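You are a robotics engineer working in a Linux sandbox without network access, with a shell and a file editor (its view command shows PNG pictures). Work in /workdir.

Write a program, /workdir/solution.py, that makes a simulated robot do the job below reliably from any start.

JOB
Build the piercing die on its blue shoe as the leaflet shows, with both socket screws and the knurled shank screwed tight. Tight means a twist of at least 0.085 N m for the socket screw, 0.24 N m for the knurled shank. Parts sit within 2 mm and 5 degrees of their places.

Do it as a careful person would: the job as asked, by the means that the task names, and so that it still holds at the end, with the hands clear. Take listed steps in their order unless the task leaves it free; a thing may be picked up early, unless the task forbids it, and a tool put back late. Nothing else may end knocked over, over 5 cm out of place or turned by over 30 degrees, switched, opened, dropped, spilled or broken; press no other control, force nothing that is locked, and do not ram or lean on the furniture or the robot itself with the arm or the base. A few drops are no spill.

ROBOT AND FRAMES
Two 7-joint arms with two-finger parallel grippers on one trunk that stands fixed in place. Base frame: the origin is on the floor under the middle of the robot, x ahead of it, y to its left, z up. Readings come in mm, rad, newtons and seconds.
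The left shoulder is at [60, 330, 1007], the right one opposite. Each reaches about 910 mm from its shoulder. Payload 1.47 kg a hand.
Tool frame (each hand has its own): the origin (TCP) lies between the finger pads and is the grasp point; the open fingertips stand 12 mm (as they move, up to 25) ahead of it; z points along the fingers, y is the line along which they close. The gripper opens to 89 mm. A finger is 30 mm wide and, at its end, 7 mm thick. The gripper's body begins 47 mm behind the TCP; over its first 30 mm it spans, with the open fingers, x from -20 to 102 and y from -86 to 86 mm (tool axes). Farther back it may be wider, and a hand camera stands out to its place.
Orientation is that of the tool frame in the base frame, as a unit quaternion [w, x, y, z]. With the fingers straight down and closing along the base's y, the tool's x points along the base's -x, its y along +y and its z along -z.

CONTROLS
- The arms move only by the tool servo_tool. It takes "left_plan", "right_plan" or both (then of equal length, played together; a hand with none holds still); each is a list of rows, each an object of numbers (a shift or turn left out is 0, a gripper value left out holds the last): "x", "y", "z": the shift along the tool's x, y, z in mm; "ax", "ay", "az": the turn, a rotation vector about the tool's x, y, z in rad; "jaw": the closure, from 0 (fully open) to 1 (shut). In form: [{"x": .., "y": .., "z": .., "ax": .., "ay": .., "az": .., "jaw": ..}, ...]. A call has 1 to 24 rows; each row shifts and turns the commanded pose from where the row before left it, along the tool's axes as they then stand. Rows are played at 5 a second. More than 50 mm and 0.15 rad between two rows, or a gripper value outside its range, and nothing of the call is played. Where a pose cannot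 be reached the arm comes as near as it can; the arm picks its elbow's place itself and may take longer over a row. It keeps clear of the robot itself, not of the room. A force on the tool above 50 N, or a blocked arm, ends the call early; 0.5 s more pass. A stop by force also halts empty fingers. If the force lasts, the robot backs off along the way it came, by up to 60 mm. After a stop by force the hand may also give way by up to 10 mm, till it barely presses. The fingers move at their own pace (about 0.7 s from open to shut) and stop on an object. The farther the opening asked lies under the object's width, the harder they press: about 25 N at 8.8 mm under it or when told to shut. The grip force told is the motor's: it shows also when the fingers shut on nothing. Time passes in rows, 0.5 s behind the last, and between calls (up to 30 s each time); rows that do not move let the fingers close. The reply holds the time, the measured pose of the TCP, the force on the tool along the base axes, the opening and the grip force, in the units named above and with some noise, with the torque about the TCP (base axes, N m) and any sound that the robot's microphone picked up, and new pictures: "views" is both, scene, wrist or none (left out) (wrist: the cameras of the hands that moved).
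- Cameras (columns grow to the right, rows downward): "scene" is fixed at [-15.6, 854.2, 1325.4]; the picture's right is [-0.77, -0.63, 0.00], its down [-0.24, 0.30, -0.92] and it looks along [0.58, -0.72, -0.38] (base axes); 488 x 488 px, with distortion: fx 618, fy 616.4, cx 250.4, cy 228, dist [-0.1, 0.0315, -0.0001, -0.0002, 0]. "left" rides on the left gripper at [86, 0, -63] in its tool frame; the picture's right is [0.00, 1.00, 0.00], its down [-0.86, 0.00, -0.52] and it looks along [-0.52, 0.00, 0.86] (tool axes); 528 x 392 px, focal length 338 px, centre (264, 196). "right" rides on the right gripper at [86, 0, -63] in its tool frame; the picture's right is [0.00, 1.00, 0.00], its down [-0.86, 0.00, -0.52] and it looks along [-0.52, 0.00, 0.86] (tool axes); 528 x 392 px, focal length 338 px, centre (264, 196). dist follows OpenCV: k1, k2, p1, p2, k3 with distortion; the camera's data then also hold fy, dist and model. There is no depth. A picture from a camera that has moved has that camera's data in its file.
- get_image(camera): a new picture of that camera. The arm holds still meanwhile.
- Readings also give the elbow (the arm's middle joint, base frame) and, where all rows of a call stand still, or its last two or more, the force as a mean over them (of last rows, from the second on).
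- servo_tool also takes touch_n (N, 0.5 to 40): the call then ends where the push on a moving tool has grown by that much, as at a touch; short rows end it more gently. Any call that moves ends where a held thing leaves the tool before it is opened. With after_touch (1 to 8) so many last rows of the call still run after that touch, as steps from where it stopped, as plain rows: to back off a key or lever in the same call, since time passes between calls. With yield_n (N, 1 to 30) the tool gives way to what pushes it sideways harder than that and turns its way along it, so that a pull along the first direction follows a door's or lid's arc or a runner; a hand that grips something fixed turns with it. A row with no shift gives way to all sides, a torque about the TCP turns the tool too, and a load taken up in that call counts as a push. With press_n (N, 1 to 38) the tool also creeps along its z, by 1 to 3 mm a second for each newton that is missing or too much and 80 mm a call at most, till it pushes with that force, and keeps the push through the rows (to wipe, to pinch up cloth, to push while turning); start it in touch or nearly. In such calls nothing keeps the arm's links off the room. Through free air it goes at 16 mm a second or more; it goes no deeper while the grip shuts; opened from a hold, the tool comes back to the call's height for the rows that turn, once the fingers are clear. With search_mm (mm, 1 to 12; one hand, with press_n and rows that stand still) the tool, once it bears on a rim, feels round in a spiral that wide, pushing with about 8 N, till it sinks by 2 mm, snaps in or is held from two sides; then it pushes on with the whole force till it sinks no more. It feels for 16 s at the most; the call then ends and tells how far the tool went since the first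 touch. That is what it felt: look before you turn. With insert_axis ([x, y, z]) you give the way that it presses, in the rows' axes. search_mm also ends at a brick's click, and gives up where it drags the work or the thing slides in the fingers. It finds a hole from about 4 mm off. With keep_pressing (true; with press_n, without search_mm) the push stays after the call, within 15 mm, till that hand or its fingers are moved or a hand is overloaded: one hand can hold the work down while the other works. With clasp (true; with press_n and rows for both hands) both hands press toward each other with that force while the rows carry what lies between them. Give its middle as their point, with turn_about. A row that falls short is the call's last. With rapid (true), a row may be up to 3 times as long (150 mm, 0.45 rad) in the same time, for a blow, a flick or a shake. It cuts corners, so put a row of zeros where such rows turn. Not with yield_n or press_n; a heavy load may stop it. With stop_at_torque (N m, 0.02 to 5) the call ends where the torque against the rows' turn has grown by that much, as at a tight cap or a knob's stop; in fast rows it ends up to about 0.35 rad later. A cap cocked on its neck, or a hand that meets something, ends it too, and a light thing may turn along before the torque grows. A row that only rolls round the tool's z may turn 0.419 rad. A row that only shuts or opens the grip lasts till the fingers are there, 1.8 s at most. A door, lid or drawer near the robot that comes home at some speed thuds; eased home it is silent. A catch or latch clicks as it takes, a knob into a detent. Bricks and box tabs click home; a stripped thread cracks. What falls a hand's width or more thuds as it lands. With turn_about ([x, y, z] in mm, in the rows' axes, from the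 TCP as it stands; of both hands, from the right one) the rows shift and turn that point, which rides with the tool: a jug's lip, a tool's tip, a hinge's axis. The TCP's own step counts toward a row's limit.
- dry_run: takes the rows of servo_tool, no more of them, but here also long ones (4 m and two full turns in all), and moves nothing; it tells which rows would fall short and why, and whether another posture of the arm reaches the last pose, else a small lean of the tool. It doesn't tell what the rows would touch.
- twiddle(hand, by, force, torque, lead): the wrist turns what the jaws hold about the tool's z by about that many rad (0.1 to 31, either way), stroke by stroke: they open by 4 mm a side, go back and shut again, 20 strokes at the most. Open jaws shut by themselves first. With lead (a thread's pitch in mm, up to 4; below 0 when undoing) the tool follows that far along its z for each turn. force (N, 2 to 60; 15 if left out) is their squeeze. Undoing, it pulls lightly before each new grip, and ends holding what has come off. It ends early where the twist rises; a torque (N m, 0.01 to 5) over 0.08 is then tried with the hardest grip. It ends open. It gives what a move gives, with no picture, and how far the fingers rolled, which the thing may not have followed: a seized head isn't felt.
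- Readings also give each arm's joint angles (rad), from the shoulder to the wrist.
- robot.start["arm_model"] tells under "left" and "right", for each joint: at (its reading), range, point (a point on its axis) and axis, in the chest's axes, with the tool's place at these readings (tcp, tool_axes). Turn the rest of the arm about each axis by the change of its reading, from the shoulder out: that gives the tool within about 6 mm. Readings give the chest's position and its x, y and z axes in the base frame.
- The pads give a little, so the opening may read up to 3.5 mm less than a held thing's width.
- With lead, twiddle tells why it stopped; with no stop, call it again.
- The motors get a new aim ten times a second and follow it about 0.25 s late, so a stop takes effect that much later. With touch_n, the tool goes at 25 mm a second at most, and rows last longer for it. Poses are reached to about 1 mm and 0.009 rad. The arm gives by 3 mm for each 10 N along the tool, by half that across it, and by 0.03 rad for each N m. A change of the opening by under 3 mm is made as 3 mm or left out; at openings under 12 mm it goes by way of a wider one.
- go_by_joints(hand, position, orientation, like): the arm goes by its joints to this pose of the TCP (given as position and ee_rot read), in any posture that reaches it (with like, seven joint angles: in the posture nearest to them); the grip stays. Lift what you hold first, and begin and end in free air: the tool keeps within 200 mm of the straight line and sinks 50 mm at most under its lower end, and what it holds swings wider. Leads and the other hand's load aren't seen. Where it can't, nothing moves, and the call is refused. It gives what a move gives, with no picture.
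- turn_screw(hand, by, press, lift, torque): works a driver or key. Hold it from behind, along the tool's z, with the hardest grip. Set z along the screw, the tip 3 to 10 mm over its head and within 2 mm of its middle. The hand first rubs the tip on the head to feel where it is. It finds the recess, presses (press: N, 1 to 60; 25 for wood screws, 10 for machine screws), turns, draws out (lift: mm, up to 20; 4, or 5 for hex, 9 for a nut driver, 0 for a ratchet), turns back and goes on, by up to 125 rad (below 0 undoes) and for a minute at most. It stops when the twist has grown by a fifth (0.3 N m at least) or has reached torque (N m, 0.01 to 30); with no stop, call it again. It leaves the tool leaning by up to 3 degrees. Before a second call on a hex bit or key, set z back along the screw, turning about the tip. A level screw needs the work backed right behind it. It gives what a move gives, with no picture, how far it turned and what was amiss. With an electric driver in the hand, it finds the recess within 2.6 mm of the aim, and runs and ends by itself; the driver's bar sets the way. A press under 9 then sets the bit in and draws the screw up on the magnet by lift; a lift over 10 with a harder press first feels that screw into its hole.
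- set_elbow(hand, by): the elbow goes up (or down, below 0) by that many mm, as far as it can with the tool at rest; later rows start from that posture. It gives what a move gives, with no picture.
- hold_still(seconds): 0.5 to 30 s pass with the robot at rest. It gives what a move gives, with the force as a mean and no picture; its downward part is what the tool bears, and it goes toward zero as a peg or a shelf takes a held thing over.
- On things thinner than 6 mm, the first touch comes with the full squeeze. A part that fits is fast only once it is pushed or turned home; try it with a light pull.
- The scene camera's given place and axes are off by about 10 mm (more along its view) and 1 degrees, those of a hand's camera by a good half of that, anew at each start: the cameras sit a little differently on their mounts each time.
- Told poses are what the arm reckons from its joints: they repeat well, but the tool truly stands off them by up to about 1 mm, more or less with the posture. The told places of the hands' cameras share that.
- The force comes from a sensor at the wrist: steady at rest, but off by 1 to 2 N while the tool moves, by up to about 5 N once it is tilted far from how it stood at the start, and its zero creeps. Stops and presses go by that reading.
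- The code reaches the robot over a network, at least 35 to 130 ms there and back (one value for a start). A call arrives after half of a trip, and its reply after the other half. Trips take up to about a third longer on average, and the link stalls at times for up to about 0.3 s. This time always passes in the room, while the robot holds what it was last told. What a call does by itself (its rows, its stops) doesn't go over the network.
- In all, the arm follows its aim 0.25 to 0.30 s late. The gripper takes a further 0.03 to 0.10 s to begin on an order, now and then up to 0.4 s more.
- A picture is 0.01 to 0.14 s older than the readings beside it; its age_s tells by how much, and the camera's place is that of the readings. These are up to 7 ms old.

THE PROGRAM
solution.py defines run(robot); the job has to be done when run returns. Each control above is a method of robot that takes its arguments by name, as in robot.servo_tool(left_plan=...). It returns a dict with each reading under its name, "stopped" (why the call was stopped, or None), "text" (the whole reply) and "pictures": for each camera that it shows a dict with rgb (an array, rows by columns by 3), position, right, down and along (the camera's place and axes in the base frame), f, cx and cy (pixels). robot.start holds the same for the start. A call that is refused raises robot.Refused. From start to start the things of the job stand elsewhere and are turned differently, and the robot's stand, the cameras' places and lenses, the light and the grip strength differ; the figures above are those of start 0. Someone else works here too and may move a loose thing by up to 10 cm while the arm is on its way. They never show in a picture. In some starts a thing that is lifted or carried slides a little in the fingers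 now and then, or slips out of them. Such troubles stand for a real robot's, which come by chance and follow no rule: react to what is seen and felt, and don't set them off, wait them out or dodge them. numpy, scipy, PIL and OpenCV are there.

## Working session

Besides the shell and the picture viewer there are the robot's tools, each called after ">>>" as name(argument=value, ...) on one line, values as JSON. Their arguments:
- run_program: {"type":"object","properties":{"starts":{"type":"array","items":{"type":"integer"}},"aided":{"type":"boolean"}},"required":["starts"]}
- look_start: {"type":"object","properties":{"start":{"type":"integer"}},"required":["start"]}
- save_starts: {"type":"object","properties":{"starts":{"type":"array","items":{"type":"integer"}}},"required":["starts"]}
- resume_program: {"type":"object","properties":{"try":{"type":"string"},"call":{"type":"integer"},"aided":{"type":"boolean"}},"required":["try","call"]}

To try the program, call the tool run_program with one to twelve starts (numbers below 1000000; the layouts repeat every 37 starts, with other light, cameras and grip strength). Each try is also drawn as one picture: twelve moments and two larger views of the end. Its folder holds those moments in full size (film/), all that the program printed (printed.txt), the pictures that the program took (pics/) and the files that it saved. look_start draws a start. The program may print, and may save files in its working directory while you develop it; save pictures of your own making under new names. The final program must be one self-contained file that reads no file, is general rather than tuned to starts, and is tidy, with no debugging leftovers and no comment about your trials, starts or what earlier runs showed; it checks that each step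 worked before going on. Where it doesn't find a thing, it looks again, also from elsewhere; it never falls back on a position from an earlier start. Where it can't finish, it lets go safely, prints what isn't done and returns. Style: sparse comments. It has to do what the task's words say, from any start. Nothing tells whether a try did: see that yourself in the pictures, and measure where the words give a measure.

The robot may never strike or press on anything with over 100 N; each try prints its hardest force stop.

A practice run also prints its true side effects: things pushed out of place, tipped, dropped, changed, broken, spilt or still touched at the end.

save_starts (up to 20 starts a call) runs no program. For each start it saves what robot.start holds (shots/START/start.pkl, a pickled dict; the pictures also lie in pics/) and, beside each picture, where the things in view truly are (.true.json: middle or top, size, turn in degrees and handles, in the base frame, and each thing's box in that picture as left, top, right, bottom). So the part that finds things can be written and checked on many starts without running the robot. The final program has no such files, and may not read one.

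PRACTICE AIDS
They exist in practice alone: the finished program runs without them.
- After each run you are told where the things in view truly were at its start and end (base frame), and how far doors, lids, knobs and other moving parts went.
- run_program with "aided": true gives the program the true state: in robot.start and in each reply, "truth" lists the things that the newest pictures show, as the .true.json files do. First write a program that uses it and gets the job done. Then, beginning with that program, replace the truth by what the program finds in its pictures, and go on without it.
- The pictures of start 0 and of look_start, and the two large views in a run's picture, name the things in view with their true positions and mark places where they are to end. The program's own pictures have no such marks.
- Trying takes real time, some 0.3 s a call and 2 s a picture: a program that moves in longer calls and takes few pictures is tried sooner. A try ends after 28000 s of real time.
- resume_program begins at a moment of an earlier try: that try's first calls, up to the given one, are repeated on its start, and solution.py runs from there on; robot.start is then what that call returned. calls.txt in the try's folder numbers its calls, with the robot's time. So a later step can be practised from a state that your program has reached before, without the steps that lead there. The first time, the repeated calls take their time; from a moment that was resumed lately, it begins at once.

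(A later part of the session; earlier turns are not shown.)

>>> run_program(starts=[212,213,214,215,216,217,218,219], aided=true)

```text
start 212: the program ran to its end; ended at 1958 s after 766 calls; force stops 1, the hardest at 70 N; side effects: ds key is still touched; picture: runs/030_start212/film.png
truly, at the start (base frame, mm): die block middle [563.0, 163.0, 747.0], turned -90.0 degrees; stripper bridge middle [601.0, -310.0, 746.0], turned -83.0 degrees; punch plate middle [877.0, 102.0, 758.0], turned -87.0 degrees; backing plate middle [853.0, -169.0, 757.0], turned -69.0 degrees; guide pillar middle [712.0, 229.0, 796.0], turned -65.0 degrees; die spring middle [613.0, 66.0, 765.0], turned -100.0 degrees; steel dowel middle [655.0, 208.0, 768.0], turned -65.0 degrees; die bush middle [611.0, 20.0, 747.0], turned -111.0 degrees; piercing punch middle [678.0, -235.0, 765.0], turned -83.0 degrees; guide pillar middle [746.0, 157.0, 796.0], turned -65.0 degrees; die spring middle [545.0, -62.0, 765.0], turned -64.0 degrees; steel dowel middle [674.0, 168.0, 768.0], turned -65.0 degrees; die bush middle [559.0, -122.0, 747.0], turned -96.0 degrees; piercing punch middle [684.0, -279.0, 765.0], turned -83.0 degrees; socket screw middle [689.0, -324.0, 765.0], turned -83.0 degrees; socket screw middle [748.0, -317.0, 765.0], turned -83.0 degrees
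truly, at the end (base frame, mm): die block middle [708.0, -50.0, 770.0], turned -89.0 degrees; stripper bridge middle [707.0, -50.0, 783.0], turned 91.0 degrees; punch plate middle [708.0, -49.0, 817.0], turned -89.0 degrees; backing plate middle [733.0, -503.0, 744.0], turned -106.0 degrees; guide pillar middle [707.0, 36.0, 796.0], turned -57.0 degrees; die spring middle [706.0, 36.0, 787.0], turned -99.0 degrees; die bush middle [611.0, 20.0, 747.0], turned -111.0 degrees; piercing punch middle [672.0, -290.0, 767.0], turned 176.0 degrees; guide pillar middle [709.0, -134.0, 796.0], turned -74.0 degrees; die spring middle [709.0, -134.0, 787.0], turned -63.0 degrees; die bush middle [559.0, -122.0, 747.0], turned -96.0 degrees; piercing punch middle [678.0, -320.0, 765.0], turned -97.0 degrees; knurled shank middle [704.0, 132.0, 780.0], turned -62.0 degrees; hex key middle [474.0, -179.0, 968.0], turned 124.0 degrees; pin block middle [708.0, 187.0, 751.0], turned -61.0 degrees; pin block middle [707.0, -318.0, 767.0], turned -86.0 degrees
Trying again: the dowel was not found.
Trying again: the dowel was not found.

start 213: the program ran to its end; ended at 1528 s after 600 calls; force stops 3, the hardest at 56 N; side effects: none; picture: runs/030_start213/film.png
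truly, at the start (base frame, mm): die block middle [589.0, 219.0, 747.0], turned -95.0 degrees; stripper bridge middle [562.0, -290.0, 746.0], turned -110.0 degrees; punch plate middle [852.0, 86.0, 758.0], turned -87.0 degrees; backing plate middle [833.0, -189.0, 757.0], turned -104.0 degrees; guide pillar middle [738.0, 237.0, 796.0], turned -75.0 degrees; die spring middle [588.0, 70.0, 765.0], turned -79.0 degrees; steel dowel middle [679.0, 227.0, 768.0], turned -75.0 degrees; die bush middle [630.0, 62.0, 747.0], turned -81.0 degrees; piercing punch middle [667.0, -258.0, 765.0], turned -95.0 degrees; guide pillar middle [759.0, 160.0, 796.0], turned -75.0 degrees; die spring middle [555.0, -121.0, 765.0], turned -67.0 degrees; steel dowel middle [690.0, 183.0, 768.0], turned -75.0 degrees; die bush middle [630.0, -147.0, 747.0], turned -64.0 degrees; piercing punch middle [663.0, -303.0, 765.0], turned -95.0 degrees; socket screw middle [659.0, -348.0, 765.0], turned -95.0 degrees; socket screw middle [719.0, -353.0, 765.0], turned -95.0 degrees
truly, at the end (base frame, mm): die block middle [709.0, -49.0, 770.0], turned -90.0 degrees; stripper bridge middle [710.0, -49.0, 783.0], turned -90.0 degrees; punch plate middle [710.0, -49.0, 817.0], turned -89.0 degrees; backing plate middle [764.0, -425.0, 744.0], turned -111.0 degrees; guide pillar middle [709.0, 36.0, 796.0], turned -76.0 degrees; die spring middle [710.0, 36.0, 787.0], turned -77.0 degrees; die bush middle [630.0, 62.0, 747.0], turned -81.0 degrees; piercing punch middle [710.0, -30.0, 803.0], turned -94.0 degrees; guide pillar middle [710.0, -134.0, 796.0], turned -90.0 degrees; die spring middle [710.0, -135.0, 787.0], turned -134.0 degrees; die bush middle [625.0, -143.0, 747.0], turned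 -70.0 degrees; piercing punch middle [710.0, -68.0, 803.0], turned -80.0 degrees; socket screw middle [731.0, -317.0, 765.0], turned -86.0 degrees; knurled shank middle [701.0, 139.0, 780.0], turned -75.0 degrees; hex key middle [732.0, -243.0, 802.0], turned -90.0 degrees; pin block middle [701.0, -272.0, 767.0], turned -92.0 degrees
Trying again: the spring slipped out of the fingers.

start 214: the program ran to its end; ended at 1596 s after 659 calls; force stops 1, the hardest at 54 N; side effects: none; picture: runs/030_start214/film.png
truly, at the start (base frame, mm): die block middle [559.0, 193.0, 747.0], turned -87.0 degrees; stripper bridge middle [603.0, -239.0, 746.0], turned -94.0 degrees; punch plate middle [855.0, 73.0, 758.0], turned -68.0 degrees; backing plate middle [867.0, -183.0, 757.0], turned -105.0 degrees; guide pillar middle [752.0, 204.0, 796.0], turned -99.0 degrees; die spring middle [557.0, 42.0, 765.0], turned -61.0 degrees; steel dowel middle [694.0, 218.0, 768.0], turned -99.0 degrees; die bush middle [606.0, -36.0, 747.0], turned -100.0 degrees; piercing punch middle [708.0, -235.0, 765.0], turned -83.0 degrees; guide pillar middle [739.0, 125.0, 796.0], turned -99.0 degrees; die spring middle [530.0, -50.0, 765.0], turned -70.0 degrees; steel dowel middle [686.0, 174.0, 768.0], turned -99.0 degrees; die bush middle [623.0, -130.0, 747.0], turned -122.0 degrees; piercing punch middle [713.0, -280.0, 765.0], turned -83.0 degrees; socket screw middle [718.0, -324.0, 765.0], turned -83.0 degrees; socket screw middle [778.0, -318.0, 765.0], turned -83.0 degrees
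truly, at the end (base frame, mm): die block middle [710.0, -50.0, 770.0], turned -90.0 degrees; stripper bridge middle [710.0, -50.0, 783.0], turned -90.0 degrees; punch plate middle [711.0, -51.0, 817.0], turned -91.0 degrees; backing plate middle [748.0, -522.0, 744.0], turned -118.0 degrees; guide pillar middle [711.0, 35.0, 796.0], turned -104.0 degrees; die spring middle [711.0, 35.0, 787.0], turned -61.0 degrees; die bush middle [606.0, -36.0, 747.0], turned -100.0 degrees; piercing punch middle [711.0, -32.0, 803.0], turned -11.0 degrees; guide pillar middle [710.0, -135.0, 796.0], turned -120.0 degrees; die spring middle [709.0, -135.0, 787.0], turned -69.0 degrees; die bush middle [623.0, -130.0, 747.0], turned -122.0 degrees; piercing punch middle [721.0, -306.0, 765.0], turned -84.0 degrees; socket screw middle [698.0, -96.0, 780.0], turned 128.0 degrees; knurled shank middle [686.0, 164.0, 780.0], turned -101.0 degrees; pin block middle [724.0, 202.0, 751.0], turned -101.0 degrees; hex key middle [778.0, -272.0, 802.0], turned -54.0 degrees

start 215: the program ran to its end; ended at 1664 s after 729 calls; force stops 1, the hardest at 50 N; side effects: none; picture: runs/030_start215/film.png
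truly, at the start (base frame, mm): die block middle [566.0, 186.0, 747.0], turned -98.0 degrees; stripper bridge middle [556.0, -237.0, 746.0], turned -110.0 degrees; punch plate middle [859.0, 88.0, 758.0], turned -110.0 degrees; backing plate middle [851.0, -204.0, 757.0], turned -105.0 degrees; guide pillar middle [763.0, 240.0, 796.0], turned -93.0 degrees; die spring middle [561.0, 57.0, 765.0], turned -87.0 degrees; steel dowel middle [703.0, 248.0, 768.0], turned -93.0 degrees; die bush middle [599.0, -45.0, 747.0], turned -116.0 degrees; piercing punch middle [669.0, -261.0, 765.0], turned -88.0 degrees; guide pillar middle [759.0, 160.0, 796.0], turned -93.0 degrees; die spring middle [529.0, -113.0, 765.0], turned -88.0 degrees; steel dowel middle [701.0, 203.0, 768.0], turned -93.0 degrees; die bush middle [562.0, -74.0, 747.0], turned -104.0 degrees; piercing punch middle [670.0, -306.0, 765.0], turned -88.0 degrees; socket screw middle [672.0, -351.0, 765.0], turned -88.0 degrees; socket screw middle [732.0, -350.0, 765.0], turned -88.0 degrees
truly, at the end (base frame, mm): die block middle [710.0, -49.0, 770.0], turned -90.0 degrees; stripper bridge middle [710.0, -49.0, 783.0], turned -90.0 degrees; punch plate middle [710.0, -50.0, 817.0], turned -90.0 degrees; backing plate middle [770.0, -417.0, 744.0], turned -112.0 degrees; guide pillar middle [710.0, 35.0, 796.0], turned -89.0 degrees; die spring middle [710.0, 36.0, 787.0], turned -88.0 degrees; die bush middle [599.0, -45.0, 747.0], turned -116.0 degrees; piercing punch middle [710.0, -31.0, 803.0], turned -101.0 degrees; guide pillar middle [710.0, -135.0, 796.0], turned -105.0 degrees; die spring middle [711.0, -134.0, 787.0], turned -85.0 degrees; steel dowel middle [722.0, -96.0, 768.0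], turned -90.0 degrees; die bush middle [562.0, -74.0, 747.0], turned -104.0 degrees; piercing punch middle [710.0, -69.0, 803.0], turned -43.0 degrees; socket screw middle [551.0, -284.0, 766.0], turned 126.0 degrees; socket screw middle [625.0, -318.0, 765.0], turned -64.0 degrees; knurled shank middle [699.0, 158.0, 780.0], turned -93.0 degrees
Trying again: the punch could not be taken.

start 216: the program ran to its end; ended at 1589 s after 654 calls; force stops 2, the hardest at 54 N; side effects: none; picture: runs/030_start216/film.png
truly, at the start (base frame, mm): die block middle [567.0, 139.0, 747.0], turned -105.0 degrees; stripper bridge middle [581.0, -313.0, 746.0], turned -73.0 degrees; punch plate middle [864.0, 95.0, 758.0], turned -105.0 degrees; backing plate middle [824.0, -220.0, 757.0], turned -103.0 degrees; guide pillar middle [716.0, 230.0, 796.0], turned -79.0 degrees; die spring middle [571.0, 27.0, 765.0], turned -99.0 degrees; steel dowel middle [656.0, 224.0, 768.0], turned -79.0 degrees; die bush middle [622.0, -37.0, 747.0], turned -64.0 degrees; piercing punch middle [665.0, -209.0, 765.0], turned -93.0 degrees; guide pillar middle [731.0, 152.0, 796.0], turned -79.0 degrees; die spring middle [543.0, -63.0, 765.0], turned -109.0 degrees; steel dowel middle [665.0, 180.0, 768.0], turned -79.0 degrees; die bush middle [586.0, -25.0, 747.0], turned -88.0 degrees; piercing punch middle [662.0, -254.0, 765.0], turned -93.0 degrees; socket screw middle [660.0, -299.0, 765.0], turned -93.0 degrees; socket screw middle [720.0, -302.0, 765.0], turned -93.0 degrees
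truly, at the end (base frame, mm): die block middle [710.0, -50.0, 770.0], turned -90.0 degrees; stripper bridge middle [710.0, -49.0, 783.0], turned 90.0 degrees; punch plate middle [710.0, -50.0, 817.0], turned -90.0 degrees; backing plate middle [749.0, -416.0, 744.0], turned -104.0 degrees; guide pillar middle [710.0, 35.0, 796.0], turned -75.0 degrees; die spring middle [709.0, 35.0, 787.0], turned -99.0 degrees; die bush middle [622.0, -37.0, 747.0], turned -64.0 degrees; piercing punch middle [710.0, -31.0, 808.0], turned 146.0 degrees; guide pillar middle [709.0, -135.0, 796.0], turned -83.0 degrees; die spring middle [708.0, -134.0, 787.0], turned -110.0 degrees; steel dowel middle [721.0, -95.0, 769.0], turned -77.0 degrees; die bush middle [586.0, -25.0, 747.0], turned -88.0 degrees; piercing punch middle [648.0, -244.0, 765.0], turned -100.0 degrees; socket screw middle [722.0, -4.0, 780.0], turned -17.0 degrees; socket screw middle [699.0, -299.0, 765.0], turned -100.0 degrees; knurled shank middle [671.0, 135.0, 780.0], turned -75.0 degrees

start 217: the program ran to its end; ended at 1448 s after 581 calls; force stops 0; side effects: none; picture: runs/030_start217/film.png
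truly, at the start (base frame, mm): die block middle [574.0, 184.0, 747.0], turned -73.0 degrees; stripper bridge middle [569.0, -244.0, 746.0], turned -60.0 degrees; punch plate middle [849.0, 77.0, 758.0], turned -77.0 degrees; backing plate middle [859.0, -191.0, 757.0], turned -76.0 degrees; guide pillar middle [712.0, 249.0, 796.0], turned -86.0 degrees; die spring middle [527.0, -11.0, 765.0], turned -75.0 degrees; steel dowel middle [652.0, 250.0, 768.0], turned -86.0 degrees; die bush middle [628.0, -60.0, 747.0], turned -82.0 degrees; piercing punch middle [690.0, -216.0, 765.0], turned -89.0 degrees; guide pillar middle [717.0, 169.0, 796.0], turned -86.0 degrees; die spring middle [578.0, -147.0, 765.0], turned -103.0 degrees; steel dowel middle [655.0, 205.0, 768.0], turned -86.0 degrees; die bush middle [555.0, -103.0, 747.0], turned -99.0 degrees; piercing punch middle [691.0, -261.0, 765.0], turned -89.0 degrees; socket screw middle [692.0, -306.0, 765.0], turned -89.0 degrees; socket screw middle [752.0, -305.0, 765.0], turned -89.0 degrees
truly, at the end (base frame, mm): die block middle [710.0, -50.0, 770.0], turned -90.0 degrees; stripper bridge middle [710.0, -50.0, 783.0], turned 90.0 degrees; punch plate middle [710.0, -50.0, 817.0], turned -90.0 degrees; backing plate middle [759.0, -433.0, 744.0], turned -109.0 degrees; guide pillar middle [710.0, 35.0, 796.0], turned -91.0 degrees; die spring middle [710.0, -134.0, 787.0], turned -75.0 degrees; die bush middle [628.0, -60.0, 747.0], turned -82.0 degrees; piercing punch middle [710.0, -31.0, 803.0], turned -79.0 degrees; guide pillar middle [710.0, -135.0, 796.0], turned -106.0 degrees; die spring middle [710.0, 36.0, 787.0], turned -103.0 degrees; die bush middle [555.0, -103.0, 747.0], turned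 -99.0 degrees; piercing punch middle [710.0, -68.0, 803.0], turned -101.0 degrees; socket screw middle [677.0, -174.0, 744.0], turned 107.0 degrees; socket screw middle [732.0, -307.0, 766.0], turned -79.0 degrees; knurled shank middle [658.0, 160.0, 780.0], turned -86.0 degrees; pin block middle [685.0, 207.0, 751.0], turned -86.0 degrees
Trying again: the punch slipped out of the fingers.

start 218: the program ran to its end; ended at 1600 s after 647 calls; force stops 2, the hardest at 50 N; side effects: none; picture: runs/030_start218/film.png
truly, at the start (base frame, mm): die block middle [580.0, 147.0, 747.0], turned -101.0 degrees; stripper bridge middle [583.0, -280.0, 746.0], turned -90.0 degrees; punch plate middle [849.0, 81.0, 758.0], turned -101.0 degrees; backing plate middle [837.0, -154.0, 757.0], turned -70.0 degrees; guide pillar middle [728.0, 272.0, 796.0], turned -73.0 degrees; die spring middle [546.0, 6.0, 765.0], turned -120.0 degrees; steel dowel middle [669.0, 260.0, 768.0], turned -73.0 degrees; die bush middle [628.0, -137.0, 747.0], turned -93.0 degrees; piercing punch middle [669.0, -233.0, 765.0], turned -101.0 degrees; guide pillar middle [751.0, 196.0, 796.0], turned -73.0 degrees; die spring middle [588.0, -169.0, 765.0], turned -105.0 degrees; steel dowel middle [682.0, 217.0, 768.0], turned -73.0 degrees; die bush middle [576.0, -73.0, 747.0], turned -63.0 degrees; piercing punch middle [660.0, -277.0, 765.0], turned -101.0 degrees; socket screw middle [652.0, -322.0, 765.0], turned -101.0 degrees; socket screw middle [711.0, -333.0, 765.0], turned -101.0 degrees
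truly, at the end (base frame, mm): die block middle [710.0, -50.0, 770.0], turned -90.0 degrees; stripper bridge middle [710.0, -50.0, 783.0], turned -90.0 degrees; punch plate middle [710.0, -50.0, 817.0], turned -90.0 degrees; backing plate middle [757.0, -413.0, 744.0], turned -97.0 degrees; guide pillar middle [710.0, 35.0, 796.0], turned -64.0 degrees; die spring middle [710.0, 35.0, 787.0], turned -121.0 degrees; steel dowel middle [698.0, -4.0, 768.0], turned -95.0 degrees; die bush middle [628.0, -137.0, 747.0], turned -93.0 degrees; piercing punch middle [710.0, -31.0, 803.0], turned 79.0 degrees; guide pillar middle [710.0, -135.0, 796.0], turned -90.0 degrees; die spring middle [710.0, -135.0, 787.0], turned -104.0 degrees; die bush middle [576.0, -73.0, 747.0], turned -63.0 degrees; piercing punch middle [710.0, -69.0, 803.0], turned -103.0 degrees; socket screw middle [722.0, -4.0, 780.0], turned -13.0 degrees; knurled shank middle [697.0, 178.0, 780.0], turned -70.0 degrees; hex key middle [712.0, -279.0, 802.0], turned -58.0 degrees

start 219: the program ran to its end; ended at 1169 s after 440 calls; force stops 2, the hardest at 65 N; side effects: none; picture: runs/030_start219/film.png
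truly, at the start (base frame, mm): die block middle [567.0, 147.0, 747.0], turned -86.0 degrees; stripper bridge middle [570.0, -262.0, 746.0], turned -114.0 degrees; punch plate middle [852.0, 98.0, 758.0], turned -82.0 degrees; backing plate middle [850.0, -179.0, 757.0], turned -77.0 degrees; guide pillar middle [713.0, 236.0, 796.0], turned -70.0 degrees; die spring middle [601.0, 26.0, 765.0], turned -83.0 degrees; steel dowel middle [655.0, 220.0, 768.0], turned -70.0 degrees; die bush middle [633.0, 66.0, 747.0], turned -85.0 degrees; piercing punch middle [676.0, -246.0, 765.0], turned -91.0 degrees; guide pillar middle [741.0, 161.0, 796.0], turned -70.0 degrees; die spring middle [526.0, -58.0, 765.0], turned -82.0 degrees; steel dowel middle [671.0, 177.0, 768.0], turned -70.0 degrees; die bush middle [548.0, -13.0, 747.0], turned -97.0 degrees; piercing punch middle [674.0, -291.0, 765.0], turned -91.0 degrees; socket screw middle [673.0, -336.0, 765.0], turned -91.0 degrees; socket screw middle [733.0, -337.0, 765.0], turned -91.0 degrees
truly, at the end (base frame, mm): die block middle [709.0, -50.0, 770.0], turned -90.0 degrees; stripper bridge middle [710.0, -49.0, 783.0], turned -90.0 degrees; punch plate middle [710.0, -51.0, 817.0], turned -91.0 degrees; backing plate middle [738.0, -479.0, 744.0], turned -108.0 degrees; guide pillar middle [710.0, 35.0, 796.0], turned -75.0 degrees; die spring middle [710.0, 35.0, 787.0], turned -81.0 degrees; die bush middle [633.0, 66.0, 747.0], turned -85.0 degrees; piercing punch middle [744.0, -201.0, 746.0], turned -137.0 degrees; guide pillar middle [709.0, -135.0, 796.0], turned -90.0 degrees; die spring middle [709.0, -135.0, 787.0], turned -83.0 degrees; steel dowel middle [722.0, -95.0, 769.0], turned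 -75.0 degrees; die bush middle [548.0, -13.0, 747.0], turned -97.0 degrees; piercing punch middle [680.0, -293.0, 765.0], turned -90.0 degrees; socket screw middle [563.0, -158.0, 744.0], turned 7.0 degrees; socket screw middle [737.0, -339.0, 765.0], turned -90.0 degrees; knurled shank middle [686.0, 135.0, 780.0], turned -70.0 degrees
Trying again: the punch could not be taken.
```

```bash
cd /workdir/runs; for r in 030_start2*; do echo "== $r: drops $(grep -c 'DROP' $r/log.txt) fetched $(grep -c FETCHED $r/log.txt) slides $(grep -c ' slid ' $r/log.txt) vain $(grep -c 'vain' $r/log.txt)"; grep -E "SKIP|limit|blocked|Traceback|slide rack" $r/log.txt | cut -c1-260; done
```

```text
== 030_start212: drops 13 fetched 13 slides 11 vain 6
 353   940 slide rack right [ -0. -35.   0.] 0 15 18 
 354   947   * servo_tool stopped in row 9 (right hand): the force on the tool passed its limit at 70 N (the readings are from after the stop); the commanded pose is now the measured one 
 503  1322 TROUBLE SKIP screw the screw is not in its seat 
 760  1947 TROUBLE SKIP punch the punch slipped out of the fingers 
== 030_start213: drops 12 fetched 12 slides 12 vain 1
  23    85   * servo_tool stopped in row 10 (right hand): the force on the tool passed its limit at 50 N (the readings are from after the stop); the commanded pose is now the measured one 
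 161   426 slide rack right [ 0. 35.  0.] 0 0 18 
 299   771 TROUBLE SKIP screw the screw is not in its seat 
 475  1225   * servo_tool stopped in row 12 (right hand): the force on the tool passed its limit at 54 N (the readings are from after the stop); the commanded pose is now the measured one 
 478  1232   * servo_tool stopped in row 12 (right hand): the force on the tool passed its limit at 56 N (the readings are from after the stop); the commanded pose is now the measured one 
== 030_start214: drops 17 fetched 17 slides 7 vain 4
  88   271 slide rack left [ 9.06 33.81  0.  ] 0 15 8 
 323   820 slide rack right [ -0. -35.   0.] 0 15 18 
 324   826   * servo_tool stopped in row 9 (right hand): the force on the tool passed its limit at 54 N (the readings are from after the stop); the commanded pose is now the measured one 
 650  1586 TROUBLE SKIP punch the right arm was stopped on its way 
== 030_start215: drops 9 fetched 9 slides 5 vain 8
  23    78   * servo_tool stopped in row 9 (right hand): the force on the tool passed its limit at 50 N (the readings are from after the stop); the commanded pose is now the measured one 
 334   846 TROUBLE SKIP screw the screw could not be taken 
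== 030_start216: drops 13 fetched 13 slides 7 vain 6
  79   223 slide rack left [-33.81  -9.06   0.  ] 0 30 8 
 192   476 slide rack right [-35.   0.   0.] 0 15 38 
 206   512   * servo_tool stopped in row 2 (right hand): the force on the tool passed its limit at 54 N (the readings are from after the stop); the commanded pose is now the measured one 
 211   526   * servo_tool stopped in row 3 (right hand): the force on the tool passed its limit at 53 N (the readings are from after the stop); the commanded pose is now the measured one 
 363   868 TROUBLE SKIP screw the screw is not in its seat 
 539  1310   * servo_tool stopped in row 23 (left hand): the arm was blocked (hand on something outside); the commanded pose is now the measured one 
 645  1578 TROUBLE SKIP punch the right arm was stopped on its way 
== 030_start217: drops 10 fetched 10 slides 6 vain 4
 253   625 slide rack right [-24.75 -24.75   0.  ] 0 0 18 
 294   752 TROUBLE SKIP screw the screw could not be taken 
== 030_start218: drops 14 fetched 14 slides 10 vain 1
  64   199 slide rack left [-33.81  -9.06   0.  ] 0 30 8 
 236   612   * servo_tool stopped in row 6 (left hand): the force on the tool passed its limit at 50 N (the readings are from after the stop); the commanded pose is now the measured one 
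 378   947   * servo_tool stopped in row 11 (left hand): the force on the tool passed its limit at 50 N (the readings are from after the stop); the commanded pose is now the measured one 
 570  1438 slide rack right [ -9.06 -33.81   0.  ] 0 0 18 
== 030_start219: drops 5 fetched 6 slides 17 vain 0
  71   200 TROUBLE SKIP dowel the dowel was not found 
 137   360 TROUBLE SKIP screw the screw slipped out of the fingers 
 306   767 slide rack right [-17.5  -30.31   0.  ] 0 0 18 
 307   774   * servo_tool stopped in row 10 (right hand): the force on the tool passed its limit at 65 N (the readings are from after the stop); the commanded pose is now the measured one 
 357   917   * servo_tool stopped in row 3 (right hand): the force on the tool passed its limit at 53 N (the readings are from after the stop); the commanded pose is now the measured one 
 437  1161 TROUBLE SKIP punch the punch could not be taken 
```

```bash
cd /workdir; ls; ls dev; ls runs | tail -30; wc -l dev/src/*
```

```text
dev
pics
runs
shots
solution.py
start0
base.py
brief.py
build.sh
cal.pkl
clean.py
core.py
ed.py
exp1.py
exp2.py
exp3.py
exp4.py
exp5.py
exp6.py
hooks.py
kin.py
lay.py
lg.py
log.py
mock.py
modes.py
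mont.py
mounts.pkl
plain.py
show.py
src
src_v1
src_v10
src_v11
src_v2
src_v3
src_v4
src_v5
src_v6
src_v7
src_v8
src_v9
st.py
t1.py
t10.py
t11.py
t12.py
t13.py
t14.py
t15.py
t16.py
t17.py
t18.py
t19.py
t2.py
t20.py
t21.py
t22.py
t23.py
t24.py
t25.py
t26.py
t27.py
t28.py
t29.py
t3.py
t30.py
t31.py
t32.py
t33.py
t34.py
t35.py
t36.py
t4.py
t5.py
t6.py
t7.py
t8.py
t9.py
v0.py
028_start79
028_start80
028_start81
028_start82
028_start83
028_start84
028_start85
028_start86
028_start87
028_start88
029_start200
029_start201
029_start202
029_start203
029_start204
029_start205
029_start206
029_start207
029_start208
029_start209
029_start210
029_start211
030_start212
030_start213
030_start214
030_start215
030_start216
030_start217
030_start218
030_start219
   271 dev/src/10_geom.py
   386 dev/src/20_vision.py
   274 dev/src/30_arm.py
   305 dev/src/40_bench.py
   554 dev/src/50_job.py
   197 dev/src/60_tow.py
   134 dev/src/70_job.py
  2121 total
```

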